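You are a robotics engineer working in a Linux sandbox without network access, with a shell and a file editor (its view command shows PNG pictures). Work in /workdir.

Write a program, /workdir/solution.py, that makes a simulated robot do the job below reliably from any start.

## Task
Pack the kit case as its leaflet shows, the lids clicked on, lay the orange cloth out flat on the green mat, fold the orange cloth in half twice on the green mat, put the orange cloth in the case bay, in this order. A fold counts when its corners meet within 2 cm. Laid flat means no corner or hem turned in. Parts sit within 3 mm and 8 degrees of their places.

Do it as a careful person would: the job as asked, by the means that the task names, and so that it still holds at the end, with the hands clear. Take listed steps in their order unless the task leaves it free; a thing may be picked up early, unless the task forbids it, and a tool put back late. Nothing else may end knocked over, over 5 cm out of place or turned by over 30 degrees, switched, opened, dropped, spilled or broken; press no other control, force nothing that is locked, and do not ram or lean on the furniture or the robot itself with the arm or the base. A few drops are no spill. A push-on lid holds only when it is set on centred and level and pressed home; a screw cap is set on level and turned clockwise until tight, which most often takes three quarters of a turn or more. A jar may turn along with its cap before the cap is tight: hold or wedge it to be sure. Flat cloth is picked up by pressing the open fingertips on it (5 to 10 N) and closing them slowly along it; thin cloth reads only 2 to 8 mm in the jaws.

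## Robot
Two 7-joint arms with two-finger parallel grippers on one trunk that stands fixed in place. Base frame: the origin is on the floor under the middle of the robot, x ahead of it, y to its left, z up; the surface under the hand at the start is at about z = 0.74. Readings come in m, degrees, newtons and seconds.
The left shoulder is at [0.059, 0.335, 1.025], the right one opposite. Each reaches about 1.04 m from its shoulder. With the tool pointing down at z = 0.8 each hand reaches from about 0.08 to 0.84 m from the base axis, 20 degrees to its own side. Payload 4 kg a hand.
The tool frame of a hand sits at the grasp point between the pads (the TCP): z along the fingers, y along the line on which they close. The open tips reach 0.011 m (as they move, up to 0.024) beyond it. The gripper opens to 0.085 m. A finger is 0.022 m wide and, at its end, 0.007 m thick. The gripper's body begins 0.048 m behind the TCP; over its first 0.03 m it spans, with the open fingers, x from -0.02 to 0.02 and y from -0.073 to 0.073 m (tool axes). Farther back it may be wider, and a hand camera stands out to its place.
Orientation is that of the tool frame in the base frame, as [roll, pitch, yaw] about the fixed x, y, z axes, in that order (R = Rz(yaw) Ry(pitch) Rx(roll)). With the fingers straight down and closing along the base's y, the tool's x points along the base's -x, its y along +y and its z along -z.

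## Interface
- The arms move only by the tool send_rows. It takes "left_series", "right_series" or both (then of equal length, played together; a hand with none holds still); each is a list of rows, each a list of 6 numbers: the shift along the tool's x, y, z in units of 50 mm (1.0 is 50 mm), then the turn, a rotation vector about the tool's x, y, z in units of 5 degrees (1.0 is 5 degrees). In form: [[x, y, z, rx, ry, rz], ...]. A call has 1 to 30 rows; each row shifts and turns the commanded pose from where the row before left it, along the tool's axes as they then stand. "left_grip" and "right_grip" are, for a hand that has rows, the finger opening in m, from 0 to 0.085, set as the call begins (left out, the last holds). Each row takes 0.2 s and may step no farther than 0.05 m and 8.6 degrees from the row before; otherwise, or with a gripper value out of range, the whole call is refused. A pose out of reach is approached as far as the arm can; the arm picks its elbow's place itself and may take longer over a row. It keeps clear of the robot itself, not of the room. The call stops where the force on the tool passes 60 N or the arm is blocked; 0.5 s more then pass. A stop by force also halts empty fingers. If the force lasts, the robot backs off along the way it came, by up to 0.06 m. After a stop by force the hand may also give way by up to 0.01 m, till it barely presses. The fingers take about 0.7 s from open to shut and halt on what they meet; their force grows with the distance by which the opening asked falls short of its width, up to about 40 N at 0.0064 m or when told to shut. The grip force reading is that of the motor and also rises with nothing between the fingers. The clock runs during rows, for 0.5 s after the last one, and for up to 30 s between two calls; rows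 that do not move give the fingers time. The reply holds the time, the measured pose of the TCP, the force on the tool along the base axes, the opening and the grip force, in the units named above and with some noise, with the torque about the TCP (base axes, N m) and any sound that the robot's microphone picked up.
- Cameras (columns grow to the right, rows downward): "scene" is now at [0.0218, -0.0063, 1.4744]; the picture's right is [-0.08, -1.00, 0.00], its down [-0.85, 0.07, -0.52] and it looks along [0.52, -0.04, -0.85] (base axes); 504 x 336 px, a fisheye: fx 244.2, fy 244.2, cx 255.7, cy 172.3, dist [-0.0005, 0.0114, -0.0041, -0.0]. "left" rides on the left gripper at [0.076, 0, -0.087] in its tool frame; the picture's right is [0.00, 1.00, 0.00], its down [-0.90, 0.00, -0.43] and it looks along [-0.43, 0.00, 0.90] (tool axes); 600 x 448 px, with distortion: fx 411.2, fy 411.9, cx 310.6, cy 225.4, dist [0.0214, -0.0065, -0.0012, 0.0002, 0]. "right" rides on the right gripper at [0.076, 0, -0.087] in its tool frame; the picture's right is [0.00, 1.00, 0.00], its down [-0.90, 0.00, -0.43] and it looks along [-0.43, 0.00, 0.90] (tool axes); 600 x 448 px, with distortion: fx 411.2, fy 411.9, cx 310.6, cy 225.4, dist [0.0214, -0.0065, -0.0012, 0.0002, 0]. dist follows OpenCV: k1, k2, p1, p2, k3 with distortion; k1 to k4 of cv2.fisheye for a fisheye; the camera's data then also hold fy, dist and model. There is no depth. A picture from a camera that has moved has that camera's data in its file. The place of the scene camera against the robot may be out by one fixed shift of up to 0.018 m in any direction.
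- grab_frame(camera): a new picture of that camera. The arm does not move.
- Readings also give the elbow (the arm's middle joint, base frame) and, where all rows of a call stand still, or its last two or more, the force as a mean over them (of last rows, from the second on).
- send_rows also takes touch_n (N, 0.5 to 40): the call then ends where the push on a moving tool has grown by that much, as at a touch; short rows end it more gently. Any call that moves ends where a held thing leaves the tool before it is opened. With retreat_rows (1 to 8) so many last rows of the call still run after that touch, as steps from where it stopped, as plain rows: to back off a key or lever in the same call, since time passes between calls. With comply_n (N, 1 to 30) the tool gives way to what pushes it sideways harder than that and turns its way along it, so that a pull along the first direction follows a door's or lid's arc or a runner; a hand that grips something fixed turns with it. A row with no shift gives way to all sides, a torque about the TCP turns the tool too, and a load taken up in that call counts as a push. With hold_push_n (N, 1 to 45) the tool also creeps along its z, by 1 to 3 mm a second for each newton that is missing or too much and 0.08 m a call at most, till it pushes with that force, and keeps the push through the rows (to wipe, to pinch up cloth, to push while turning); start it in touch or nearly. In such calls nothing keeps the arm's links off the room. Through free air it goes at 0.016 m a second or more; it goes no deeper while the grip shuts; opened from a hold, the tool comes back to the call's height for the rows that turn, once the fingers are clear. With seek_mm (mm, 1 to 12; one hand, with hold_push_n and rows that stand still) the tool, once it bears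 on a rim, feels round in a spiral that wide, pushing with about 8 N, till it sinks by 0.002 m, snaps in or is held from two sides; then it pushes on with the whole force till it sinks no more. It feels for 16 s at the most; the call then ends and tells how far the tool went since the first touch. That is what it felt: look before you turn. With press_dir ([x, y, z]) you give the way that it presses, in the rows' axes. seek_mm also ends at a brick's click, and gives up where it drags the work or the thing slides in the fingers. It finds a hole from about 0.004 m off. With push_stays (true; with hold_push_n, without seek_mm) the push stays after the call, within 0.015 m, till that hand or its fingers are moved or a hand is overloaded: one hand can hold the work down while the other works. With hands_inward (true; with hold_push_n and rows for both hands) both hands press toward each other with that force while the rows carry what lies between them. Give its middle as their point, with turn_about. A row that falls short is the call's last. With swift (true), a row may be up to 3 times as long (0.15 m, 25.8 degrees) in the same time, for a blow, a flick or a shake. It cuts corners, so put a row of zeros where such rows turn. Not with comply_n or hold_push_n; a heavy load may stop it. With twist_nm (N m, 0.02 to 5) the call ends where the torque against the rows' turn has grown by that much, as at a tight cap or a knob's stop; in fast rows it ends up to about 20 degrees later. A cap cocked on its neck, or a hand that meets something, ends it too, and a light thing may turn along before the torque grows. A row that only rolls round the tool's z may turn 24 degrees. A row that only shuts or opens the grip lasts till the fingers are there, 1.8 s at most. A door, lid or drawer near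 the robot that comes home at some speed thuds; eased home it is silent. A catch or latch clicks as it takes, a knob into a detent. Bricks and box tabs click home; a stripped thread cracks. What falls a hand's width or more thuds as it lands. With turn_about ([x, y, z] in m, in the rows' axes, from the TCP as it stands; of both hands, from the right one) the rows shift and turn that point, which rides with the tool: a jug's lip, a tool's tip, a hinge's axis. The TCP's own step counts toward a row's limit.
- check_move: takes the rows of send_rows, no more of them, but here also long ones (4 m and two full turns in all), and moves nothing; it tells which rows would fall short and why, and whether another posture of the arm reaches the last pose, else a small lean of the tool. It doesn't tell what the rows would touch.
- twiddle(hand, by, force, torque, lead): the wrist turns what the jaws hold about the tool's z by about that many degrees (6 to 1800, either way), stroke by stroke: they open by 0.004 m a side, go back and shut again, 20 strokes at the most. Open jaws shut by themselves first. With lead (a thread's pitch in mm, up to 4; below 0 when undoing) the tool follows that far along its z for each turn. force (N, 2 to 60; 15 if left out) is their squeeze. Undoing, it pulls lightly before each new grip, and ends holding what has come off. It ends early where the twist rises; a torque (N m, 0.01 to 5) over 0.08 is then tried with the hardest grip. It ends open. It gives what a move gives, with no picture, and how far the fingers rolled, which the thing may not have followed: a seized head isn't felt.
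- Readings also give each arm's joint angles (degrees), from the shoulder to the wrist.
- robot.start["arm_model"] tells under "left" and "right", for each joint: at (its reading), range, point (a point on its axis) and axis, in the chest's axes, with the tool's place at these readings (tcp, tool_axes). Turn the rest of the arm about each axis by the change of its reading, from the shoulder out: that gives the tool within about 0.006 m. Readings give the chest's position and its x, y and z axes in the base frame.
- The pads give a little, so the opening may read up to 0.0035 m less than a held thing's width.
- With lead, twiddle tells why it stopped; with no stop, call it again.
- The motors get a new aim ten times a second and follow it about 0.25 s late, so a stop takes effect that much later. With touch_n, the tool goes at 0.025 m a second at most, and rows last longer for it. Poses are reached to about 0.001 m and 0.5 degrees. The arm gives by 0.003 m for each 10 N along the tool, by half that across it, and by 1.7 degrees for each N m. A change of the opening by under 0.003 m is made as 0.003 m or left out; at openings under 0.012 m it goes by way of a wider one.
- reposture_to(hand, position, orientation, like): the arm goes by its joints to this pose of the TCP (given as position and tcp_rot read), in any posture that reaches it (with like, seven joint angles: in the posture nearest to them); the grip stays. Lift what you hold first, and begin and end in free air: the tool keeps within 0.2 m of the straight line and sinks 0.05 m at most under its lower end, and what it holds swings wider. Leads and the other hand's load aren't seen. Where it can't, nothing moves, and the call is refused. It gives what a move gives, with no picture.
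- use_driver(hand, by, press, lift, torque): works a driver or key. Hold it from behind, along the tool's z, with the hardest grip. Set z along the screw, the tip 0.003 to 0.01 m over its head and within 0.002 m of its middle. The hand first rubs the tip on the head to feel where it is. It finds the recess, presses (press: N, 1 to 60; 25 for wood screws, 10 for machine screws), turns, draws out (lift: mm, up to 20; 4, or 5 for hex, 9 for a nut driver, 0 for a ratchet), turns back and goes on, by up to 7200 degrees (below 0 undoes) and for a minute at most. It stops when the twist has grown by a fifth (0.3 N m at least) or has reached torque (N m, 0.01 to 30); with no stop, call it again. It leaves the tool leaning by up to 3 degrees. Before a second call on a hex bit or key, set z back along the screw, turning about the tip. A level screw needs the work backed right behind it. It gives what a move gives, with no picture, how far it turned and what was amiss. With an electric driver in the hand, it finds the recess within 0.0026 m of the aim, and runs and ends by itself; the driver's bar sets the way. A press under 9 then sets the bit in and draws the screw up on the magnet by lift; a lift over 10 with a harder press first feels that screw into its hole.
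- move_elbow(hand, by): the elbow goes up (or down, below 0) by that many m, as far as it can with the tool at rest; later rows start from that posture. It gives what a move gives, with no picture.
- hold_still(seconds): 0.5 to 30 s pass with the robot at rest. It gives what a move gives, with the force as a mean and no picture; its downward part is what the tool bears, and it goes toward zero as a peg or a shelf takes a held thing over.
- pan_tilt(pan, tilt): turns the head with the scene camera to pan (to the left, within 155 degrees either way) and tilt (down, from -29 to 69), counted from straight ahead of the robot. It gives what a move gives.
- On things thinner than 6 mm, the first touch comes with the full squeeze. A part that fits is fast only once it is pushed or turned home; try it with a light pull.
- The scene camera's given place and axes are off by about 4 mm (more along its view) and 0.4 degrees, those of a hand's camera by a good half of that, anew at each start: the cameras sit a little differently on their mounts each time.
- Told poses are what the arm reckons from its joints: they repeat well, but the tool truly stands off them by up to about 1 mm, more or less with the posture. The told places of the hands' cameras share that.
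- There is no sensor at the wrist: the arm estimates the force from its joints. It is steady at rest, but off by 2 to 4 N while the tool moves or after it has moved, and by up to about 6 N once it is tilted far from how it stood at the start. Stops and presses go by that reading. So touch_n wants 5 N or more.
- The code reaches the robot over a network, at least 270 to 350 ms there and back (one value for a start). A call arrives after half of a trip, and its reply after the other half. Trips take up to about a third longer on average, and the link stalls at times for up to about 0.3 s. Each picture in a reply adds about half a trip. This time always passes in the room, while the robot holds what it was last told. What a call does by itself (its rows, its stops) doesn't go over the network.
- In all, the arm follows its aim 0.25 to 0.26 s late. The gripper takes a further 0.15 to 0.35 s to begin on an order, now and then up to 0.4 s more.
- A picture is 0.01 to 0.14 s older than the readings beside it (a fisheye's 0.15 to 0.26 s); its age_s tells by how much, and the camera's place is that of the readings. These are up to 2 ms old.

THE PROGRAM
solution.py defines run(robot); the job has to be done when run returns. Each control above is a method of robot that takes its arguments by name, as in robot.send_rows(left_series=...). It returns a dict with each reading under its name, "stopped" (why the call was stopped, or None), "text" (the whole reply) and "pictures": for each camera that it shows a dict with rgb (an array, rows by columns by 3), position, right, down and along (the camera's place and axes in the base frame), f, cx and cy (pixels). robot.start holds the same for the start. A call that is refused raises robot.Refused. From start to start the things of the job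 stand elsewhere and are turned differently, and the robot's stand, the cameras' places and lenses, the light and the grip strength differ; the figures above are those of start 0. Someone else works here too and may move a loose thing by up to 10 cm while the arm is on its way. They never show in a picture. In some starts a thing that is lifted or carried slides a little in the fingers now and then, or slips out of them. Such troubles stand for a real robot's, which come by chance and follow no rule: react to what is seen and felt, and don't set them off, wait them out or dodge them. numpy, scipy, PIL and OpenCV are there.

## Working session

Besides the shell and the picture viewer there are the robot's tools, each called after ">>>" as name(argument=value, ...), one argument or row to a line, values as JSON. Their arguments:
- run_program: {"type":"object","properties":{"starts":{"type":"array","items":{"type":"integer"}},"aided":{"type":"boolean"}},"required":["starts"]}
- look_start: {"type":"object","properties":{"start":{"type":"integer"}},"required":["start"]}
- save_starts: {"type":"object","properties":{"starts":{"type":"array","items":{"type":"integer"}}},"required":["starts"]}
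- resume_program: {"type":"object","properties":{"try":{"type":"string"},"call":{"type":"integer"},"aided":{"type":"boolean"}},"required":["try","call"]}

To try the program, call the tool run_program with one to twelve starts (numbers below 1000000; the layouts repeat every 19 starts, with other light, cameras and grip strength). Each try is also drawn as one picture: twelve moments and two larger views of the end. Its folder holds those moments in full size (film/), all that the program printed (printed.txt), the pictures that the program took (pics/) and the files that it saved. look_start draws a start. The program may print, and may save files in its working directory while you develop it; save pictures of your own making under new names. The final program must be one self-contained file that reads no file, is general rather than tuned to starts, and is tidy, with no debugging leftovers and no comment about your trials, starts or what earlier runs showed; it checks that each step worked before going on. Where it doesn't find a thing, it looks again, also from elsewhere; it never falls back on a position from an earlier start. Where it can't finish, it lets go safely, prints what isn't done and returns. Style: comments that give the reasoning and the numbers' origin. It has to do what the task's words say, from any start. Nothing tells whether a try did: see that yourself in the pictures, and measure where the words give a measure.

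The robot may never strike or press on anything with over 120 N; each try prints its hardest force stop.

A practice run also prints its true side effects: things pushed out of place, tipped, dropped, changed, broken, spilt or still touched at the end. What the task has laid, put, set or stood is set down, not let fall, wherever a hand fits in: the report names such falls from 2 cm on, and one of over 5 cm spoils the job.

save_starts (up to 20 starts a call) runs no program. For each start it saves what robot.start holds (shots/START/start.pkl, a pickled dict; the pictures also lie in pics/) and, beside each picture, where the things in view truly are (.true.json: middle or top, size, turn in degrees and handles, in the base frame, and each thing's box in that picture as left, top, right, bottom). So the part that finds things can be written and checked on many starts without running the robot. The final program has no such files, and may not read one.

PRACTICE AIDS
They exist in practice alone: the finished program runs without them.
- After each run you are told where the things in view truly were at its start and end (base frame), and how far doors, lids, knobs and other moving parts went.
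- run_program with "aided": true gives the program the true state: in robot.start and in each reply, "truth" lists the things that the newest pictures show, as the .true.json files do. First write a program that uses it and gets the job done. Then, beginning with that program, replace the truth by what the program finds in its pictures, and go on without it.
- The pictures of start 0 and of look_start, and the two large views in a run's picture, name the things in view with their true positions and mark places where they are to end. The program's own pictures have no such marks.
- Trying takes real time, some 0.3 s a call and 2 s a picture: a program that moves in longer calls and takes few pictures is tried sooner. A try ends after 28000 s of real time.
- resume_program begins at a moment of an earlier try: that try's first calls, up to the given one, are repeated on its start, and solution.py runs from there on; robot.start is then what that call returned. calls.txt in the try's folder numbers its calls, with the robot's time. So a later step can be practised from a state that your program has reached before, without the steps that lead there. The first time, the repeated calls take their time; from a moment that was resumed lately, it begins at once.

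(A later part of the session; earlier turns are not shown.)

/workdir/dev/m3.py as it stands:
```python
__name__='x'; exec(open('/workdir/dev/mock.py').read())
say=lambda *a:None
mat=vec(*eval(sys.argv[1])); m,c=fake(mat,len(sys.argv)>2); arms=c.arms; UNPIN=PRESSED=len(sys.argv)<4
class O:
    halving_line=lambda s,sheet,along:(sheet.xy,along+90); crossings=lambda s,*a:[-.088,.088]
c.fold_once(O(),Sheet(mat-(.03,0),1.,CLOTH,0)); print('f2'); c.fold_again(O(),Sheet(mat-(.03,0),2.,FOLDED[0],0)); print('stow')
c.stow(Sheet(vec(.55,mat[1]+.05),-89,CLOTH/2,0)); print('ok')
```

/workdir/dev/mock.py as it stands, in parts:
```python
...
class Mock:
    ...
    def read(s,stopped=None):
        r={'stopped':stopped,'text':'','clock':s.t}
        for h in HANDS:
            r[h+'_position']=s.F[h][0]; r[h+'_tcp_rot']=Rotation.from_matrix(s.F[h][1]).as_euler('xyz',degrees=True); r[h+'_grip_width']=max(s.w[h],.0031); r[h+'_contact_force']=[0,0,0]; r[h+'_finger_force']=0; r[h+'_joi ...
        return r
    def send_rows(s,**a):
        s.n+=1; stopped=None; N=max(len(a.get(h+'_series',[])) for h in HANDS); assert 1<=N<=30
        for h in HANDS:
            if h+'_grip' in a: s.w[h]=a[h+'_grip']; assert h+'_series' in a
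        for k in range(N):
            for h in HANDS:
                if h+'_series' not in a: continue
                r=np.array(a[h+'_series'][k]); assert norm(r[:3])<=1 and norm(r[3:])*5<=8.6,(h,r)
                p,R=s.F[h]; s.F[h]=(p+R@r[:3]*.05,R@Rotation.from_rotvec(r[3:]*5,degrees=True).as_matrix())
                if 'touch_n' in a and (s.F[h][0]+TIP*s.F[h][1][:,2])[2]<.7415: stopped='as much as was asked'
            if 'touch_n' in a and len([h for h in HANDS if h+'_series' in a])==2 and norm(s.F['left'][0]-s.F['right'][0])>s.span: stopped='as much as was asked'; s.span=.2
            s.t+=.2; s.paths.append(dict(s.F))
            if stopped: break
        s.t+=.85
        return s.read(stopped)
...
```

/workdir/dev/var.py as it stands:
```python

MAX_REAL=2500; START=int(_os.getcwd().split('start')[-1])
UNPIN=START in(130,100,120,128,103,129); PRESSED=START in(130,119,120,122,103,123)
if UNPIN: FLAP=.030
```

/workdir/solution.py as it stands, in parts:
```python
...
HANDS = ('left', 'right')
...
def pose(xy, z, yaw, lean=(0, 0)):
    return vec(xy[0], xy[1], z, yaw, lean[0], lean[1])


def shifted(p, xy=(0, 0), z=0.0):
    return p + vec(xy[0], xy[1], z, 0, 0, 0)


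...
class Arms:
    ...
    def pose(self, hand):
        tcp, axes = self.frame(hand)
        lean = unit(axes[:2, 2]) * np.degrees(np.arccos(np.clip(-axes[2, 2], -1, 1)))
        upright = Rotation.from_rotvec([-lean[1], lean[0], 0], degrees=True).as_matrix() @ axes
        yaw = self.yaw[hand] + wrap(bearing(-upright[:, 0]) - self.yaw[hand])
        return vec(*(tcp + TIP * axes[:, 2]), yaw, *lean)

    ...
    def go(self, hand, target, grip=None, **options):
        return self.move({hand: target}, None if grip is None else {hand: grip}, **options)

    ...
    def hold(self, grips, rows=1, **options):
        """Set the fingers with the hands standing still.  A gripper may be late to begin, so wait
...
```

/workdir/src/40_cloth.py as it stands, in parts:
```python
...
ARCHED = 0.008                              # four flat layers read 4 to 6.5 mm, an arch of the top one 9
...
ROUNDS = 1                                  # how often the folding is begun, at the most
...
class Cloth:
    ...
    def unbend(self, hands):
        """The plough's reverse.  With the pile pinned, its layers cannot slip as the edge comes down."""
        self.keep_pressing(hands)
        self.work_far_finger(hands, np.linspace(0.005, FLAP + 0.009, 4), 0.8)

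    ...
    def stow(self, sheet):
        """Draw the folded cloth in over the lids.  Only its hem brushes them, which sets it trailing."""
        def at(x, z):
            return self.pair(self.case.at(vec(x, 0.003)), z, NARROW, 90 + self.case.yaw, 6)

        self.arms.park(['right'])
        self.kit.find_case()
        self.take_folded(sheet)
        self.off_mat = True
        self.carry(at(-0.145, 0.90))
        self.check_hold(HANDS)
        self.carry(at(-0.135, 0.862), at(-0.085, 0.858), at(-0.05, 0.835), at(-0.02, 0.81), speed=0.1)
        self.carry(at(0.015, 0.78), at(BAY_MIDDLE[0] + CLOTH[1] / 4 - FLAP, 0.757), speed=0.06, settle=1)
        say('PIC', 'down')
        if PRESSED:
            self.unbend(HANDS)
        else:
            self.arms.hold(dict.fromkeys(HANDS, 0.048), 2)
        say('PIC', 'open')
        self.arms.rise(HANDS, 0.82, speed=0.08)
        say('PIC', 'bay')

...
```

```bash
cd /workdir; python - <<'E'
s=open('dev/mock.py').read()
s=s.replace("    def send_rows(s,**a):","    def reposture_to(s,**a): return s.read()\n    def send_rows(s,**a):")
open('dev/mock.py','w').write(s)
E
python dev/m3.py .535,-.265 v | tail -24 | cut -c1-150; python dev/m3.py .685,-.065 v x | tail -16 | cut -c1-150; sed -i 's/122,103,123/122,103,114/' dev/var.py; cat src/*.py dev/hook.py dev/var.py > solution.py; python -m pyflakes solution.py 2>&1 | head; python -m py_compile solution.py
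```

```text
71 113 3 l 0.600 -0.143 0.749 270 -10 -15 r39 r 0.600 -0.287 0.749 -270 -18 4 r75 
72 117 19 l 0.597 -0.143 0.755 270 50 -15 r38 r 0.597 -0.287 0.755 -270 50 4 r75 
73 119 7 l 0.600 -0.143 0.753 270 0 -15 r39 r 0.600 -0.287 0.753 -270 0 4 r75 
74 121 4 l 0.606 -0.143 0.757 270 -0 -15 r39 r 0.606 -0.287 0.757 -270 0 4 r75 
75 123 3 l 0.606 -0.143 0.790 270 -0 -15 r39 r 0.606 -0.287 0.790 -270 0 4 r75 
stow
76 124 3 r 0.606 -0.287 0.880 -270 0 4 r75 
77 127 12 r 0.400 -0.400 1.000 -180 0 0 r159 
78 131 12 l 0.603 -0.111 0.890 271 -2 -6 r40 r 0.606 -0.318 0.890 -269 -2 6 r79 
79 132 3 l 0.603 -0.146 0.800 271 -1 -7 r38 r 0.606 -0.283 0.800 -269 -2 6 r76 
81 135 7 l 0.603 -0.146 0.739 271 -2 -6 r38 {'touch_n': 5}
82 137 7 r 0.606 -0.283 0.739 -269 -2 6 r76 {'touch_n': 5}
83 138 3 l 0.603 -0.146 0.739 271 -2 -6 r38 r 0.606 -0.283 0.739 -269 -2 6 r76 {'hold_push_n': 9}
88 144 4 r 0.582 -0.283 0.749 -269 -2 6 r75 {'slips': 0}
93 151 4 r 0.570 -0.283 0.764 -269 -2 6 r75 
94 152 3 l 0.597 -0.146 0.739 271 -2 -6 r37 {'hold_push_n': 9}
97 156 3 l 0.585 -0.146 0.747 271 -2 -6 r37 {'slips': 0}
104 165 6 l 0.585 -0.146 0.900 271 1 -7 r37 r 0.588 -0.283 0.900 -269 -0 6 r75 
105 168 12 l 0.450 0.171 0.900 270 0 -6 r57 r 0.450 0.034 0.900 -270 -0 6 r37 
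106 171 10 l 0.575 0.172 0.810 270 0 -6 r62 r 0.575 0.035 0.810 -270 -0 6 r44 
107 174 10 l 0.657 0.172 0.757 270 0 -6 r65 r 0.658 0.034 0.757 -270 -0 6 r48 
108 175 3 l 0.657 0.172 0.757 270 0 -6 r65 r 0.658 0.034 0.757 -270 -0 6 r48 {'hold_push_n': 9}
112 180 4 l 0.670 0.172 0.820 270 0 -6 r65 r 0.670 0.035 0.820 -270 -0 6 r49 
ok
76 125 12 r 0.400 -0.400 1.000 -180 -0 0 r159 
77 128 12 l 0.603 0.089 0.890 271 -2 -6 r55 r 0.606 -0.118 0.890 -269 -2 6 r59 
78 129 3 l 0.603 0.054 0.800 271 -2 -6 r52 r 0.606 -0.083 0.800 -269 -2 6 r56 
80 132 7 l 0.603 0.054 0.739 271 -2 -6 r52 {'touch_n': 5}
81 134 6 r 0.606 -0.083 0.740 -269 -2 6 r56 {'touch_n': 5}
82 136 3 l 0.603 0.054 0.739 271 -2 -6 r52 r 0.606 -0.083 0.740 -269 -2 6 r56 {'hold_push_n': 9}
87 141 4 r 0.582 -0.083 0.750 -269 -2 6 r55 {'slips': 0}
92 148 4 r 0.570 -0.083 0.765 -269 -2 6 r55 
93 149 3 l 0.597 0.054 0.739 271 -2 -6 r51 {'hold_push_n': 9}
98 155 4 l 0.573 0.054 0.749 271 -2 -6 r50 {'slips': 0}
103 162 6 l 0.585 0.054 0.900 271 0 -6 r51 r 0.588 -0.083 0.900 -269 -0 6 r56 
104 165 11 l 0.600 0.372 0.900 270 0 -6 r84 r 0.600 0.235 0.900 -270 9 15 r34 
105 168 11 l 0.725 0.371 0.810 270 0 -6 r83 r 0.725 0.234 0.810 -270 20 23 r39 
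106 171 11 l 0.807 0.372 0.757 270 7 -6 r83 r 0.807 0.234 0.757 -270 31 30 r43 
108 174 4 l 0.807 0.371 0.820 270 8 -6 r83 r 0.807 0.234 0.820 -270 31 30 r43 
ok
python3.13: No module named pyflakes
```

```bash
cd /workdir; python - <<'E'
C='src/40_cloth.py'
s=open(C).read()
a='''        if PRESSED:
            self.unbend(HANDS)
        else:
            self.arms.hold(dict.fromkeys(HANDS, 0.048), 2)
'''
b='''        self.arms.go('right', shifted(self.arms.pose('right'), z=0.003), 0.032, settle=4)
        if PRESSED:
            self.unbend(['left'])
        else:
            self.arms.hold({'left': 0.048}, 2)
'''
assert a in s; open(C,'w').write(s.replace(a,b))
E
python dev/m3.py .535,-.265 v | tail -4 | cut -c1-150; cat src/*.py dev/hook.py dev/var.py > solution.py; python -m py_compile solution.py
```

```text
108 176 5 r 0.658 0.035 0.760 -270 -0 6 r48 
109 177 3 l 0.657 0.172 0.757 270 0 -6 r65 {'hold_push_n': 9}
113 182 4 l 0.670 0.172 0.820 270 0 -6 r65 r 0.654 0.035 0.820 -270 -0 6 r48 
ok
```

>>> run_program(
  starts=[130,119,100,121,108,120,122,128,132,103,129,114],
  aided=true,
)

```text
start 130: the program ran to its end; ended at 782 s after 395 calls; force stops 0; side effects: none; picture: runs/071_start130/film.png
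truly, at the start (base frame, m): red parts pot middle [0.418, 0.069, 0.761], turned -151.0 degrees; yellow parts pot middle [0.426, 0.285, 0.761], turned -107.0 degrees; blue parts pot middle [0.341, 0.042, 0.761], turned -133.0 degrees; dark pusher middle [0.381, -0.141, 0.768], turned -29.0 degrees; red pot lid middle [0.409, 0.162, 0.748], turned -96.0 degrees; yellow pot lid middle [0.331, 0.185, 0.748], turned -166.0 degrees; blue pot lid middle [0.347, 0.278, 0.748], turned -87.0 degrees; orange cloth middle [0.598, -0.152, 0.764], its own corners [[0.536, -0.119, 0.742], [0.585, -0.244, 0.741], [0.595, -0.187, 0.751], [0.615, -0.056, 0.741]], 22% lying open; green mat top [0.535, -0.215, 0.74], turned -90.0 degrees; case bay top [0.621, 0.15, 0.746], turned -90.0 degrees; kit case middle [0.595, 0.15, 0.755], turned -90.0 degrees; black lock pack middle [0.495, 0.42, 0.748], turned -86.0 degrees; red lock pack middle [0.605, 0.42, 0.748], turned -93.0 degrees; blue lock pack middle [0.715, 0.42, 0.748], turned -88.0 degrees; brown mailer right inner wall middle [0.555, 0.521, 0.741], turned to 0.0 degrees (shut 90.0, open 0.0)
truly, at the end (base frame, m): red parts pot middle [0.506, 0.233, 0.767], turned 149.0 degrees; yellow parts pot middle [0.506, 0.173, 0.767], turned -157.0 degrees; blue parts pot middle [0.506, 0.113, 0.767], turned -128.0 degrees; dark pusher middle [0.506, 0.058, 0.774], turned -29.0 degrees; red pot lid middle [0.506, 0.233, 0.79], turned -95.0 degrees; yellow pot lid middle [0.506, 0.173, 0.79], turned -170.0 degrees; blue pot lid middle [0.506, 0.113, 0.79], turned -86.0 degrees; orange cloth middle [0.618, 0.154, 0.75], its own corners [[0.557, 0.239, 0.75], [0.559, 0.24, 0.749], [0.559, 0.237, 0.747], [0.561, 0.235, 0.754]],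 26% lying open; green mat top [0.535, -0.215, 0.74], turned -90.0 degrees; case bay top [0.621, 0.15, 0.746], turned -90.0 degrees; black lock pack middle [0.495, 0.42, 0.748], turned -86.0 degrees; red lock pack middle [0.605, 0.42, 0.748], turned -93.0 degrees; brown mailer right inner wall middle [0.555, 0.521, 0.741], turned to 0.0 degrees (shut 90.0, open 0.0); brown mailer right front ear middle [0.468, 0.6, 0.741], turned to -0.0 degrees (shut 90.0, open 0.0); brown mailer right outer wall middle [0.555, 0.59, 0.741], turned to -0.0 degrees (shut 90.0, open 0.0); clear case lid middle [0.65, -0.572, 0.751], turned -90.0 degrees
truly, parts that move: brown mailer right inner wall turns from 90 (shut) to 0 (open) degrees: 0 at the start, 0 to 0 on the way, 0 at the end; brown mailer right front ear turns from 90 (shut) to 0 (open) degrees: -0 at the start, -0 to -0 on the way, -0 at the end; brown mailer right wall top turns from 90 (shut) to 0 (open) degrees: 0 at the start, 0 to 0 on the way, 0 at the end; brown mailer right outer wall turns from 90 (shut) to 0 (open) degrees: -0 at the start, -0 to -0 on the way, -0 at the end
The kit is packed and the folded cloth lies in the bay.

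start 119: the program ran to its end; ended at 790 s after 390 calls; force stops 0; side effects: none; picture: runs/071_start119/film.png
truly, at the start (base frame, m): red parts pot middle [0.583, 0.152, 0.761], turned -104.0 degrees; yellow parts pot middle [0.534, 0.376, 0.761], turned -85.0 degrees; blue parts pot middle [0.524, 0.077, 0.761], turned -17.0 degrees; dark pusher middle [0.479, 0.346, 0.768], turned 2.0 degrees; red pot lid middle [0.492, 0.286, 0.748], turned -84.0 degrees; yellow pot lid middle [0.511, 0.184, 0.748], turned -67.0 degrees; blue pot lid middle [0.573, 0.295, 0.748], turned 71.0 degrees; orange cloth middle [0.77, -0.131, 0.759], its own corners [[0.653, -0.098, 0.761], [0.715, -0.223, 0.741], [0.755, -0.194, 0.741], [0.842, -0.071, 0.741]], 27% lying open; green mat top [0.685, -0.115, 0.74], turned -90.0 degrees; case bay top [0.771, 0.25, 0.746], turned -90.0 degrees; kit case middle [0.745, 0.25, 0.755], turned -90.0 degrees; black lock pack middle [0.645, 0.52, 0.748], turned -86.0 degrees
truly, at the end (base frame, m): red parts pot middle [0.657, 0.333, 0.767], turned 176.0 degrees; yellow parts pot middle [0.657, 0.273, 0.767], turned -80.0 degrees; blue parts pot middle [0.657, 0.213, 0.767], turned -16.0 degrees; dark pusher middle [0.657, 0.157, 0.774], turned 2.0 degrees; red pot lid middle [0.657, 0.333, 0.79], turned -134.0 degrees; yellow pot lid middle [0.657, 0.273, 0.79], turned -67.0 degrees; blue pot lid middle [0.657, 0.213, 0.79], turned 1.0 degrees; orange cloth middle [0.768, 0.26, 0.75], its own corners [[0.713, 0.347, 0.752], [0.726, 0.342, 0.747], [0.715, 0.351, 0.747], [0.714, 0.351, 0.749]], 25% lying open; green mat top [0.685, -0.115, 0.74], turned -90.0 degrees; case bay top [0.771, 0.249, 0.746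], turned -90.0 degrees; black lock pack middle [0.645, 0.52, 0.748], turned -86.0 degrees
truly, parts that move: brown mailer right inner wall turns from 90 (shut) to 0 (open) degrees: 0 at the start, 0 to 0 on the way, 0 at the end; brown mailer right outer wall turns from 90 (shut) to 0 (open) degrees: -0 at the start, -0 to -0 on the way, -0 at the end; brown mailer right front ear turns from 90 (shut) to 0 (open) degrees: -0 at the start, -0 to -0 on the way, -0 at the end
The kit is packed and the folded cloth lies in the bay.

start 100: the program ran to its end; ended at 769 s after 383 calls; force stops 0; side effects: none; picture: runs/071_start100/film.png
truly, at the start (base frame, m): red parts pot middle [0.583, 0.152, 0.761], turned -104.0 degrees; yellow parts pot middle [0.534, 0.376, 0.761], turned -85.0 degrees; blue parts pot middle [0.524, 0.077, 0.761], turned -17.0 degrees; dark pusher middle [0.479, 0.346, 0.768], turned 2.0 degrees; red pot lid middle [0.492, 0.286, 0.748], turned -84.0 degrees; yellow pot lid middle [0.511, 0.184, 0.748], turned -67.0 degrees; blue pot lid middle [0.573, 0.295, 0.748], turned 71.0 degrees; orange cloth middle [0.77, -0.131, 0.759], its own corners [[0.653, -0.098, 0.761], [0.715, -0.223, 0.741], [0.755, -0.194, 0.741], [0.842, -0.071, 0.741]], 27% lying open; green mat top [0.685, -0.115, 0.74], turned -90.0 degrees; case bay top [0.771, 0.25, 0.746], turned -90.0 degrees; black lock pack middle [0.645, 0.52, 0.748], turned -86.0 degrees; kit case middle [0.745, 0.25, 0.755], turned -90.0 degrees; red lock pack middle [0.755, 0.52, 0.748], turned -93.0 degrees; brown mailer right inner wall middle [0.705, 0.621, 0.741], turned to 0.0 degrees (shut 90.0, open 0.0); brown mailer right wall top middle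 [0.705, 0.655, 0.741], turned to 0.0 degrees (shut 90.0, open 0.0)
truly, at the end (base frame, m): red parts pot middle [0.657, 0.335, 0.767], turned 177.0 degrees; yellow parts pot middle [0.657, 0.274, 0.767], turned -64.0 degrees; blue parts pot middle [0.657, 0.214, 0.767], turned -18.0 degrees; dark pusher middle [0.656, 0.158, 0.774], turned 3.0 degrees; red pot lid middle [0.657, 0.335, 0.79], turned -135.0 degrees; yellow pot lid middle [0.657, 0.274, 0.79], turned -66.0 degrees; blue pot lid middle [0.657, 0.214, 0.79], turned 0.0 degrees; orange cloth middle [0.769, 0.252, 0.75], its own corners [[0.709, 0.334, 0.752], [0.709, 0.333, 0.747], [0.708, 0.335, 0.748], [0.707, 0.334, 0.75]], 26% lying open; green mat top [0.685, -0.115, 0.74], turned -90.0 degrees; case bay top [0.771, 0.25, 0.746], turned -90.0 degrees; black lock pack middle [0.645, 0.52, 0.748], turned -86.0 degrees
truly, parts that move: brown mailer right inner wall turns from 90 (shut) to 0 (open) degrees: 0 at the start, 0 to 0 on the way, 0 at the end; brown mailer right wall top turns from 90 (shut) to 0 (open) degrees: 0 at the start, 0 to 0 on the way, 0 at the end; brown mailer right outer wall turns from 90 (shut) to 0 (open) degrees: -0 at the start, -0 to -0 on the way, -0 at the end; brown mailer right front ear turns from 90 (shut) to 0 (open) degrees: -0 at the start, -0 to -0 on the way, -0 at the end
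The kit is packed and the folded cloth lies in the bay.

start 121: the program ran to its end; ended at 744 s after 393 calls; force stops 0; side effects: none; picture: runs/071_start121/film.png
truly, at the start (base frame, m): red parts pot middle [0.465, 0.121, 0.761], turned -80.0 degrees; yellow parts pot middle [0.455, 0.289, 0.761], turned -125.0 degrees; blue parts pot middle [0.508, -0.063, 0.761], turned -37.0 degrees; dark pusher middle [0.405, 0.104, 0.768], turned 95.0 degrees; red pot lid middle [0.374, 0.274, 0.748], turned -32.0 degrees; yellow pot lid middle [0.416, 0.197, 0.748], turned 93.0 degrees; blue pot lid middle [0.478, 0.204, 0.748], turned -177.0 degrees; orange cloth middle [0.657, -0.124, 0.759], its own corners [[0.574, -0.089, 0.741], [0.614, -0.229, 0.741], [0.754, -0.197, 0.742], [0.699, -0.051, 0.742]], 29% lying open; green mat top [0.585, -0.165, 0.74], turned -90.0 degrees; case bay top [0.671, 0.2, 0.746], turned -90.0 degrees; kit case middle [0.645, 0.2, 0.755], turned -90.0 degrees; black lock pack middle [0.545, 0.47, 0.748], turned -86.0 degrees; red lock pack middle [0.655, 0.47, 0.748], turned -93.0 degrees; brown mailer right inner wall middle [0.605, 0.571, 0.741], turned to 0.0 degrees (shut 90.0, open 0.0); blue lock pack middle [0.765, 0.47, 0.748], turned -88.0 degrees
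truly, at the end (base frame, m): red parts pot middle [0.557, 0.284, 0.767], turned -128.0 degrees; yellow parts pot middle [0.557, 0.224, 0.767], turned -174.0 degrees; blue parts pot middle [0.557, 0.164, 0.767], turned -38.0 degrees; dark pusher middle [0.557, 0.108, 0.774], turned 96.0 degrees; red pot lid middle [0.557, 0.284, 0.79], turned -29.0 degrees; yellow pot lid middle [0.557, 0.224, 0.79], turned 25.0 degrees; blue pot lid middle [0.557, 0.164, 0.79], turned 114.0 degrees; orange cloth middle [0.666, 0.202, 0.749], its own corners [[0.612, 0.289, 0.751], [0.607, 0.282, 0.747], [0.606, 0.286, 0.748], [0.606, 0.288, 0.75]], 27% lying open; green mat top [0.585, -0.165, 0.74], turned -90.0 degrees; case bay top [0.672, 0.2, 0.746], turned -90.0 degrees; black lock pack middle [0.545, 0.47, 0.748], turned -86.0 degrees; red lock pack middle [0.655, 0.47, 0.748], turned -93.0 degrees; brown mailer right inner wall middle [0.605, 0.571, 0.741], turned to 0.0 degrees (shut 90.0, open 0.0); brown mailer right front ear middle [0.518, 0.65, 0.741], turned to -0.0 degrees (shut 90.0, open 0.0); kit case middle [0.646, 0.2, 0.755], turned -90.0 degrees; brown mailer right outer wall middle [0.605, 0.64, 0.741], turned to -0.0 degrees (shut 90.0, open 0.0)
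truly, parts that move: brown mailer right inner wall turns from 90 (shut) to 0 (open) degrees: 0 at the start, 0 to 0 on the way, 0 at the end; brown mailer right front ear turns from 90 (shut) to 0 (open) degrees: -0 at the start, -0 to -0 on the way, -0 at the end; brown mailer right wall top turns from 90 (shut) to 0 (open) degrees: 0 at the start, 0 to 0 on the way, 0 at the end; brown mailer right outer wall turns from 90 (shut) to 0 (open) degrees: -0 at the start, -0 to -0 on the way, -0 at the end
The kit is packed and the folded cloth lies in the bay.

start 108: the program crashed; ended at 799 s after 397 calls; force stops 0; side effects: none; picture: runs/071_start108/film.png
truly, at the start (base frame, m): red parts pot middle [0.445, 0.154, 0.761], turned 53.0 degrees; yellow parts pot middle [0.406, 0.244, 0.761], turned -89.0 degrees; blue parts pot middle [0.482, 0.238, 0.761], turned -89.0 degrees; dark pusher middle [0.48, 0.338, 0.768], turned -28.0 degrees; red pot lid middle [0.592, -0.058, 0.748], turned -176.0 degrees; yellow pot lid middle [0.353, 0.153, 0.748], turned 109.0 degrees; blue pot lid middle [0.387, 0.311, 0.748], turned -96.0 degrees; orange cloth middle [0.694, -0.17, 0.763], its own corners [[0.611, -0.155, 0.762], [0.691, -0.261, 0.741], [0.688, -0.256, 0.743], [0.726, -0.082, 0.741]], 22% lying open; green mat top [0.585, -0.165, 0.74], turned -90.0 degrees; case bay top [0.671, 0.2, 0.746], turned -90.0 degrees; kit case middle [0.645, 0.2, 0.755], turned -90.0 degrees; black lock pack middle [0.545, 0.47, 0.748], turned -86.0 degrees; red lock pack middle [0.655, 0.47, 0.748], turned -93.0 degrees
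truly, at the end (base frame, m): red parts pot middle [0.558, 0.285, 0.767], turned 51.0 degrees; yellow parts pot middle [0.557, 0.225, 0.767], turned -127.0 degrees; blue parts pot middle [0.557, 0.165, 0.767], turned -169.0 degrees; dark pusher middle [0.557, 0.109, 0.774], turned -48.0 degrees; red pot lid middle [0.558, 0.285, 0.79], turned -176.0 degrees; yellow pot lid middle [0.557, 0.225, 0.79], turned 110.0 degrees; blue pot lid middle [0.557, 0.165, 0.79], turned -97.0 degrees; orange cloth middle [0.669, 0.21, 0.75], its own corners [[0.611, 0.295, 0.75], [0.628, 0.298, 0.747], [0.615, 0.3, 0.747], [0.613, 0.299, 0.749]], 26% lying open; green mat top [0.585, -0.165, 0.74], turned -90.0 degrees; case bay top [0.672, 0.2, 0.746], turned -90.0 degrees; kit case middle [0.646, 0.2, 0.755], turned -90.0 degrees; red lock pack middle [0.655, 0.47, 0.748], turned -93.0 degrees; blue lock pack middle [0.765, 0.47, 0.748], turned -88.0 degrees; black lock pack middle [0.545, 0.47, 0.748], turned -86.0 degrees; kit leaflet middle [0.957, 0.078, 0.873], turned -77.0 degrees; brown mailer right inner wall middle [0.605, 0.571, 0.741], turned to 0.0 degrees (shut 90.0, open 0.0)
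truly, parts that move: brown mailer right inner wall turns from 90 (shut) to 0 (open) degrees: 0 at the start, 0 to 0 on the way, 0 at the end; brown mailer right front ear turns from 90 (shut) to 0 (open) degrees: -0 at the start, -0 to -0 on the way, -0 at the end; brown mailer right wall top turns from 90 (shut) to 0 (open) degrees: 0 at the start, 0 to 0 on the way, 0 at the end; brown mailer right outer wall turns from 90 (shut) to 0 (open) degrees: -0 at the start, -0 to -0 on the way, -0 at the end
time

start 120: the program crashed; ended at 808 s after 388 calls; force stops 0; side effects: hk cloth is still touched; picture: runs/071_start120/film.png
truly, at the start (base frame, m): red parts pot middle [0.398, 0.006, 0.761], turned -145.0 degrees; yellow parts pot middle [0.391, 0.237, 0.761], turned 176.0 degrees; blue parts pot middle [0.344, 0.091, 0.761], turned 164.0 degrees; dark pusher middle [0.392, 0.162, 0.768], turned -1.0 degrees; red pot lid middle [0.389, -0.186, 0.748], turned -10.0 degrees; yellow pot lid middle [0.321, 0.017, 0.748], turned 40.0 degrees; blue pot lid middle [0.491, -0.167, 0.748], turned -27.0 degrees; orange cloth middle [0.637, -0.227, 0.763], its own corners [[0.562, -0.205, 0.741], [0.634, -0.327, 0.742], [0.649, -0.297, 0.746], [0.637, -0.131, 0.741]], 23% lying open; green mat top [0.535, -0.265, 0.74], turned -90.0 degrees; case bay top [0.621, 0.1, 0.746], turned -90.0 degrees; kit case middle [0.595, 0.1, 0.755], turned -90.0 degrees
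truly, at the end (base frame, m): red parts pot middle [0.507, 0.183, 0.767], turned 176.0 degrees; yellow parts pot middle [0.507, 0.123, 0.767], turned 177.0 degrees; blue parts pot middle [0.507, 0.063, 0.767], turned 164.0 degrees; dark pusher middle [0.507, 0.008, 0.774], turned 0.0 degrees; red pot lid middle [0.507, 0.183, 0.79], turned -9.0 degrees; yellow pot lid middle [0.507, 0.123, 0.79], turned 41.0 degrees; blue pot lid middle [0.507, 0.063, 0.79], turned -26.0 degrees; orange cloth middle [0.505, -0.264, 0.742], its own corners [[0.634, -0.179, 0.741], [0.38, -0.181, 0.741], [0.377, -0.186, 0.754], [0.628, -0.179, 0.743]], 51% lying open; green mat top [0.535, -0.265, 0.74], turned -90.0 degrees; kit case middle [0.595, 0.1, 0.755], turned -90.0 degrees; clear case lid middle [0.65, -0.622, 0.751], turned -90.0 degrees; kit leaflet middle [0.91, 0.029, 0.873], turned -100.0 degrees
truly, parts that move: brown mailer right front ear turns from 90 (shut) to 0 (open) degrees: -0 at the start, -0 to -0 on the way, -0 at the end; brown mailer right inner wall turns from 90 (shut) to 0 (open) degrees: 0 at the start, 0 to 0 on the way, 0 at the end; brown mailer right wall top turns from 90 (shut) to 0 (open) degrees: 0 at the start, 0 to 0 on the way, 0 at the end; brown mailer right outer wall turns from 90 (shut) to 0 (open) degrees: -0 at the start, -0 to -0 on the way, -0 at the end; brown mailer front wall turns from 90 (shut) to 0 (open) degrees: 0 at the start, 0 to 0 on the way, 0 at the end
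time

start 122: the program crashed; ended at 821 s after 390 calls; force stops 0; side effects: hk cloth is still touched; picture: runs/071_start122/film.png
truly, at the start (base frame, m): red parts pot middle [0.55, 0.191, 0.761], turned 74.0 degrees; yellow parts pot middle [0.62, 0.412, 0.761], turned -90.0 degrees; blue parts pot middle [0.57, 0.268, 0.761], turned -81.0 degrees; dark pusher middle [0.541, 0.055, 0.768], turned -33.0 degrees; red pot lid middle [0.48, 0.248, 0.748], turned -89.0 degrees; yellow pot lid middle [0.563, -0.034, 0.748], turned 91.0 degrees; blue pot lid middle [0.516, 0.36, 0.748], turned -11.0 degrees; orange cloth middle [0.766, -0.139, 0.759], its own corners [[0.676, -0.127, 0.742], [0.764, -0.216, 0.741], [0.766, -0.217, 0.747], [0.796, -0.054, 0.751]], 25% lying open; green mat top [0.685, -0.115, 0.74], turned -90.0 degrees; case bay top [0.771, 0.25, 0.746], turned -90.0 degrees; kit case middle [0.745, 0.25, 0.755], turned -90.0 degrees; black lock pack middle [0.645, 0.52, 0.748], turned -86.0 degrees
truly, at the end (base frame, m): red parts pot middle [0.657, 0.334, 0.767], turned 46.0 degrees; yellow parts pot middle [0.657, 0.273, 0.767], turned -90.0 degrees; blue parts pot middle [0.657, 0.214, 0.767], turned -142.0 degrees; dark pusher middle [0.657, 0.158, 0.774], turned -32.0 degrees; red pot lid middle [0.657, 0.334, 0.79], turned -90.0 degrees; yellow pot lid middle [0.657, 0.273, 0.79], turned 92.0 degrees; blue pot lid middle [0.657, 0.214, 0.79], turned -11.0 degrees; orange cloth middle [0.655, -0.117, 0.754], its own corners [[0.531, -0.047, 0.742], [0.778, -0.052, 0.748], [0.783, -0.048, 0.741], [0.532, -0.047, 0.741]], 43% lying open; green mat top [0.685, -0.115, 0.74], turned -90.0 degrees; case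 bay top [0.771, 0.25, 0.746], turned -90.0 degrees; kit case middle [0.745, 0.25, 0.755], turned -90.0 degrees; clear case lid middle [0.8, -0.472, 0.751], turned -90.0 degrees; short divider middle [0.917, -0.472, 0.757], turned -90.0 degrees; short divider middle [0.949, -0.472, 0.757], turned -90.0 degrees; kit leaflet middle [1.044, 0.174, 0.873], turned -94.0 degrees; short divider middle [0.981, -0.472, 0.757], turned -90.0 degrees
truly, parts that move: brown mailer right inner wall turns from 90 (shut) to 0 (open) degrees: 0 at the start, 0 to 0 on the way, 0 at the end; brown mailer right outer wall turns from 90 (shut) to 0 (open) degrees: -0 at the start, -0 to -0 on the way, -0 at the end; brown mailer right front ear turns from 90 (shut) to 0 (open) degrees: -0 at the start, -0 to -0 on the way, -0 at the end
time

start 128: the program crashed; ended at 777 s after 389 calls; force stops 0; side effects: hk cloth is still touched; picture: runs/071_start128/film.png
truly, at the start (base frame, m): red parts pot middle [0.546, 0.016, 0.761], turned 26.0 degrees; yellow parts pot middle [0.515, 0.383, 0.761], turned 28.0 degrees; blue parts pot middle [0.488, 0.189, 0.761], turned -4.0 degrees; dark pusher middle [0.514, 0.112, 0.768], turned -163.0 degrees; red pot lid middle [0.513, 0.291, 0.748], turned -97.0 degrees; yellow pot lid middle [0.443, 0.102, 0.748], turned 98.0 degrees; blue pot lid middle [0.443, 0.263, 0.748], turned 155.0 degrees; orange cloth middle [0.706, -0.116, 0.756], its own corners [[0.621, -0.074, 0.741], [0.638, -0.213, 0.741], [0.804, -0.212, 0.741], [0.744, -0.051, 0.741]], 38% lying open; green mat top [0.635, -0.115, 0.74], turned -90.0 degrees; case bay top [0.721, 0.25, 0.746], turned -90.0 degrees; kit case middle [0.695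, 0.25, 0.755], turned -90.0 degrees; black lock pack middle [0.595, 0.52, 0.748], turned -86.0 degrees
truly, at the end (base frame, m): red parts pot middle [0.607, 0.334, 0.767], turned 25.0 degrees; yellow parts pot middle [0.607, 0.274, 0.767], turned 9.0 degrees; blue parts pot middle [0.606, 0.214, 0.767], turned -5.0 degrees; dark pusher middle [0.607, 0.158, 0.774], turned -152.0 degrees; red pot lid middle [0.607, 0.334, 0.79], turned -167.0 degrees; yellow pot lid middle [0.607, 0.274, 0.79], turned 48.0 degrees; blue pot lid middle [0.606, 0.214, 0.79], turned 154.0 degrees; orange cloth middle [0.714, 0.255, 0.751], its own corners [[0.657, 0.343, 0.751], [0.656, 0.341, 0.752], [0.656, 0.342, 0.754], [0.662, 0.336, 0.748]], 24% lying open; green mat top [0.635, -0.115, 0.74], turned -90.0 degrees; case bay top [0.721, 0.25, 0.746], turned -90.0 degrees; kit case middle [0.695, 0.25, 0.755], turned -90.0 degrees; red lock pack middle [0.705, 0.52, 0.748], turned -93.0 degrees; blue lock pack middle [0.815, 0.52, 0.748], turned -88.0 degrees; kit leaflet middle [0.987, 0.105, 0.873], turned -87.0 degrees; black lock pack middle [0.595, 0.52, 0.748], turned -86.0 degrees; brown mailer right inner wall middle [0.655, 0.621, 0.741], turned to 0.0 degrees (shut 90.0, open 0.0)
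truly, parts that move: brown mailer right inner wall turns from 90 (shut) to 0 (open) degrees: 0 at the start, 0 to 0 on the way, 0 at the end; brown mailer right front ear turns from 90 (shut) to 0 (open) degrees: -0 at the start, -0 to -0 on the way, -0 at the end; brown mailer right outer wall turns from 90 (shut) to 0 (open) degrees: -0 at the start, -0 to -0 on the way, -0 at the end
time

start 132: the program crashed; ended at 742 s after 367 calls; force stops 0; side effects: hk cloth is still touched; picture: runs/071_start132/film.png
truly, at the start (base frame, m): red parts pot middle [0.516, -0.035, 0.761], turned -163.0 degrees; yellow parts pot middle [0.513, 0.302, 0.761], turned -14.0 degrees; blue parts pot middle [0.521, 0.224, 0.761], turned -80.0 degrees; dark pusher middle [0.457, 0.148, 0.768], turned 76.0 degrees; red pot lid middle [0.445, 0.215, 0.748], turned -92.0 degrees; yellow pot lid middle [0.516, 0.122, 0.748], turned 106.0 degrees; blue pot lid middle [0.44, 0.337, 0.748], turned -37.0 degrees; orange cloth middle [0.769, -0.159, 0.757], its own corners [[0.691, -0.123, 0.741], [0.713, -0.256, 0.741], [0.905, -0.222, 0.741], [0.819, -0.074, 0.741]], 35% lying open; green mat top [0.635, -0.165, 0.74], turned -90.0 degrees; case bay top [0.721, 0.2, 0.746], turned -90.0 degrees; kit case middle [0.695, 0.2, 0.755], turned -90.0 degrees
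truly, at the end (base frame, m): red parts pot middle [0.607, 0.284, 0.767], turned -162.0 degrees; yellow parts pot middle [0.606, 0.223, 0.767], turned -62.0 degrees; blue parts pot middle [0.607, 0.163, 0.767], turned -139.0 degrees; dark pusher middle [0.607, 0.108, 0.774], turned 76.0 degrees; red pot lid middle [0.607, 0.284, 0.79], turned -92.0 degrees; yellow pot lid middle [0.606, 0.223, 0.79], turned 46.0 degrees; blue pot lid middle [0.607, 0.163, 0.79], turned -36.0 degrees; orange cloth middle [0.548, -0.118, 0.745], its own corners [[0.481, -0.037, 0.741], [0.479, -0.044, 0.745], [0.488, -0.032, 0.743], [0.497, -0.036, 0.741]], 25% lying open; green mat top [0.635, -0.165, 0.74], turned -90.0 degrees; case bay top [0.721, 0.2, 0.746], turned -90.0 degrees; kit case middle [0.695, 0.2, 0.755], turned -90.0 degrees; clear case lid middle [0.75, -0.522, 0.751], turned -90.0 degrees; short divider middle [0.867, -0.522, 0.757], turned -90.0 degrees; short divider middle [0.899, -0.522, 0.757], turned -90.0 degrees
truly, parts that move: brown mailer right front ear turns from 90 (shut) to 0 (open) degrees: -0 at the start, -0 to -0 on the way, -0 at the end; brown mailer right inner wall turns from 90 (shut) to 0 (open) degrees: 0 at the start, 0 to 0 on the way, 0 at the end; brown mailer right outer wall turns from 90 (shut) to 0 (open) degrees: -0 at the start, -0 to -0 on the way, -0 at the end
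time

start 103: the program crashed; ended at 754 s after 370 calls; force stops 0; side effects: hk cloth is still touched; picture: runs/071_start103/film.png
truly, at the start (base frame, m): red parts pot middle [0.55, 0.191, 0.761], turned 74.0 degrees; yellow parts pot middle [0.62, 0.412, 0.761], turned -90.0 degrees; blue parts pot middle [0.57, 0.268, 0.761], turned -81.0 degrees; dark pusher middle [0.541, 0.055, 0.768], turned -33.0 degrees; red pot lid middle [0.48, 0.248, 0.748], turned -89.0 degrees; yellow pot lid middle [0.563, -0.034, 0.748], turned 91.0 degrees; blue pot lid middle [0.516, 0.36, 0.748], turned -11.0 degrees; orange cloth middle [0.766, -0.139, 0.759], its own corners [[0.676, -0.127, 0.742], [0.764, -0.216, 0.741], [0.766, -0.217, 0.747], [0.796, -0.054, 0.751]], 25% lying open; green mat top [0.685, -0.115, 0.74], turned -90.0 degrees; case bay top [0.771, 0.25, 0.746], turned -90.0 degrees; black lock pack middle [0.645, 0.52, 0.748], turned -86.0 degrees; kit case middle [0.745, 0.25, 0.755], turned -90.0 degrees; red lock pack middle [0.755, 0.52, 0.748], turned -93.0 degrees; brown mailer right inner wall middle [0.705, 0.621, 0.741], turned to 0.0 degrees (shut 90.0, open 0.0); brown mailer right wall top middle [0.705, 0.655, 0.741], turned to 0.0 degrees (shut 90.0, open 0.0); brown mailer right front ear middle [0.618, 0.7, 0.741], turned to -0.0 degrees (shut 90.0, open 0.0)
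truly, at the end (base frame, m): red parts pot middle [0.658, 0.335, 0.767], turned 75.0 degrees; yellow parts pot middle [0.658, 0.274, 0.767], turned -88.0 degrees; blue parts pot middle [0.658, 0.214, 0.767], turned -140.0 degrees; dark pusher middle [0.657, 0.159, 0.774], turned -33.0 degrees; red pot lid middle [0.658, 0.335, 0.79], turned -89.0 degrees; yellow pot lid middle [0.658, 0.274, 0.79], turned 91.0 degrees; blue pot lid middle [0.658, 0.214, 0.79], turned -11.0 degrees; orange cloth middle [0.554, -0.087, 0.746], its own corners [[0.529, 0.044, 0.741], [0.513, 0.023, 0.741], [0.439, -0.112, 0.749], [0.439, -0.117, 0.749]], 33% lying open; green mat top [0.685, -0.115, 0.74], turned -90.0 degrees; case bay top [0.772, 0.25, 0.746], turned -90.0 degrees; kit case middle [0.746, 0.25, 0.755], turned -90.0 degrees; clear case lid middle [0.8, -0.472, 0.751], turned -90.0 degrees; kit leaflet middle [1.044, 0.174, 0.873], turned -94.0 degrees
truly, parts that move: brown mailer right inner wall turns from 90 (shut) to 0 (open) degrees: 0 at the start, 0 to 0 on the way, 0 at the end; brown mailer right wall top turns from 90 (shut) to 0 (open) degrees: 0 at the start, 0 to 0 on the way, 0 at the end; brown mailer right front ear turns from 90 (shut) to 0 (open) degrees: -0 at the start, -0 to -0 on the way, -0 at the end; brown mailer right outer wall turns from 90 (shut) to 0 (open) degrees: -0 at the start, -0 to -0 on the way, -0 at the end
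time

start 129: the program crashed; ended at 760 s after 387 calls; force stops 0; side effects: hk cloth is still touched; picture: runs/071_start129/film.png
truly, at the start (base frame, m): red parts pot middle [0.354, 0.171, 0.761], turned 17.0 degrees; yellow parts pot middle [0.351, 0.343, 0.761], turned -20.0 degrees; blue parts pot middle [0.521, 0.415, 0.761], turned -155.0 degrees; dark pusher middle [0.412, 0.146, 0.768], turned 171.0 degrees; red pot lid middle [0.445, -0.069, 0.748], turned -80.0 degrees; yellow pot lid middle [0.352, 0.253, 0.748], turned 125.0 degrees; blue pot lid middle [0.428, 0.223, 0.748], turned 177.0 degrees; orange cloth middle [0.626, -0.055, 0.76], its own corners [[0.524, -0.042, 0.741], [0.608, -0.167, 0.741], [0.754, -0.094, 0.741], [0.637, 0.029, 0.741]], 30% lying open; green mat top [0.535, -0.115, 0.74], turned -90.0 degrees; case bay top [0.621, 0.25, 0.746], turned -90.0 degrees; kit case middle [0.595, 0.25, 0.755], turned -90.0 degrees; black lock pack middle [0.495, 0.52, 0.748], turned -86.0 degrees; clear case lid middle [0.65, -0.472, 0.751], turned -90.0 degrees; red lock pack middle [0.605, 0.52, 0.748], turned -93.0 degrees
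truly, at the end (base frame, m): red parts pot middle [0.506, 0.333, 0.767], turned -43.0 degrees; yellow parts pot middle [0.506, 0.273, 0.767], turned -20.0 degrees; blue parts pot middle [0.506, 0.213, 0.767], turned -161.0 degrees; dark pusher middle [0.506, 0.157, 0.774], turned 133.0 degrees; red pot lid middle [0.506, 0.333, 0.79], turned -81.0 degrees; yellow pot lid middle [0.506, 0.273, 0.79], turned 102.0 degrees; blue pot lid middle [0.506, 0.213, 0.79], turned 64.0 degrees; orange cloth middle [0.607, 0.248, 0.752], its own corners [[0.563, 0.335, 0.752], [0.55, 0.325, 0.747], [0.542, 0.332, 0.749], [0.544, 0.327, 0.761]], 23% lying open; green mat top [0.535, -0.115, 0.74], turned -90.0 degrees; case bay top [0.621, 0.249, 0.746], turned -90.0 degrees; kit case middle [0.595, 0.249, 0.755], turned -90.0 degrees; red lock pack middle [0.605, 0.52, 0.748], turned -93.0 degrees; blue lock pack middle [0.715, 0.52, 0.748], turned -88.0 degrees; black lock pack middle [0.495, 0.52, 0.748], turned -86.0 degrees; kit leaflet middle [0.926, 0.126, 0.873], turned -89.0 degrees; brown mailer right inner wall middle [0.555, 0.621, 0.741], turned to 0.0 degrees (shut 90.0, open 0.0)
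truly, parts that move: brown mailer right inner wall turns from 90 (shut) to 0 (open) degrees: 0 at the start, 0 to 0 on the way, 0 at the end; brown mailer right front ear turns from 90 (shut) to 0 (open) degrees: -0 at the start, -0 to -0 on the way, -0 at the end; brown mailer right outer wall turns from 90 (shut) to 0 (open) degrees: -0 at the start, -0 to -0 on the way, -0 at the end
time

start 114: the program crashed; ended at 783 s after 374 calls; force stops 0; side effects: hk cloth is still touched; picture: runs/071_start114/film.png
truly, at the start (base frame, m): red parts pot middle [0.435, 0.073, 0.761], turned -96.0 degrees; yellow parts pot middle [0.439, 0.249, 0.761], turned -89.0 degrees; blue parts pot middle [0.419, 0.152, 0.761], turned -117.0 degrees; dark pusher middle [0.341, 0.055, 0.768], turned -179.0 degrees; red pot lid middle [0.346, 0.214, 0.748], turned 1.0 degrees; yellow pot lid middle [0.42, -0.093, 0.748], turned -145.0 degrees; blue pot lid middle [0.358, 0.3, 0.748], turned 106.0 degrees; orange cloth middle [0.657, -0.2, 0.758], its own corners [[0.542, -0.182, 0.741], [0.614, -0.3, 0.741], [0.774, -0.268, 0.741], [0.694, -0.141, 0.741]], 33% lying open; green mat top [0.535, -0.215, 0.74], turned -90.0 degrees; case bay top [0.621, 0.15, 0.746], turned -90.0 degrees; kit case middle [0.595, 0.15, 0.755], turned -90.0 degrees; black lock pack middle [0.495, 0.42, 0.748], turned -86.0 degrees; red lock pack middle [0.605, 0.42, 0.748], turned -93.0 degrees; blue lock pack middle [0.715, 0.42, 0.748], turned -88.0 degrees; brown mailer right inner wall middle [0.555, 0.521, 0.741], turned to 0.0 degrees (shut 90.0, open 0.0)
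truly, at the end (base frame, m): red parts pot middle [0.507, 0.235, 0.767], turned -164.0 degrees; yellow parts pot middle [0.507, 0.175, 0.767], turned -178.0 degrees; blue parts pot middle [0.507, 0.115, 0.767], turned -176.0 degrees; dark pusher middle [0.507, 0.058, 0.774], turned -180.0 degrees; red pot lid middle [0.507, 0.235, 0.79], turned 2.0 degrees; yellow pot lid middle [0.507, 0.175, 0.79], turned -147.0 degrees; blue pot lid middle [0.507, 0.115, 0.79], turned 106.0 degrees; orange cloth middle [0.452, 0.155, 0.85], its own corners [[0.444, 0.248, 0.802], [0.483, 0.231, 0.799], [0.457, 0.241, 0.79], [0.455, 0.242, 0.793]], 12% lying open; green mat top [0.535, -0.215, 0.74], turned -90.0 degrees; case bay top [0.621, 0.15, 0.746], turned -90.0 degrees; kit case middle [0.595, 0.15, 0.755], turned -90.0 degrees; black lock pack middle [0.495, 0.42, 0.748], turned -86.0 degrees; red lock pack middle [0.605, 0.42, 0.748], turned -93.0 degrees; brown mailer right inner wall middle [0.555, 0.521, 0.741], turned to 0.0 degrees (shut 90.0, open 0.0); blue lock pack middle [0.715, 0.42, 0.748], turned -88.0 degrees; brown mailer right front ear middle [0.468, 0.6, 0.741], turned to -0.0 degrees (shut 90.0, open 0.0)
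truly, parts that move: brown mailer right inner wall turns from 90 (shut) to 0 (open) degrees: 0 at the start, 0 to 0 on the way, 0 at the end; brown mailer right front ear turns from 90 (shut) to 0 (open) degrees: -0 at the start, -0 to -0 on the way, -0 at the end; brown mailer right outer wall turns from 90 (shut) to 0 (open) degrees: -0 at the start, -0 to -0 on the way, -0 at the end
time
```

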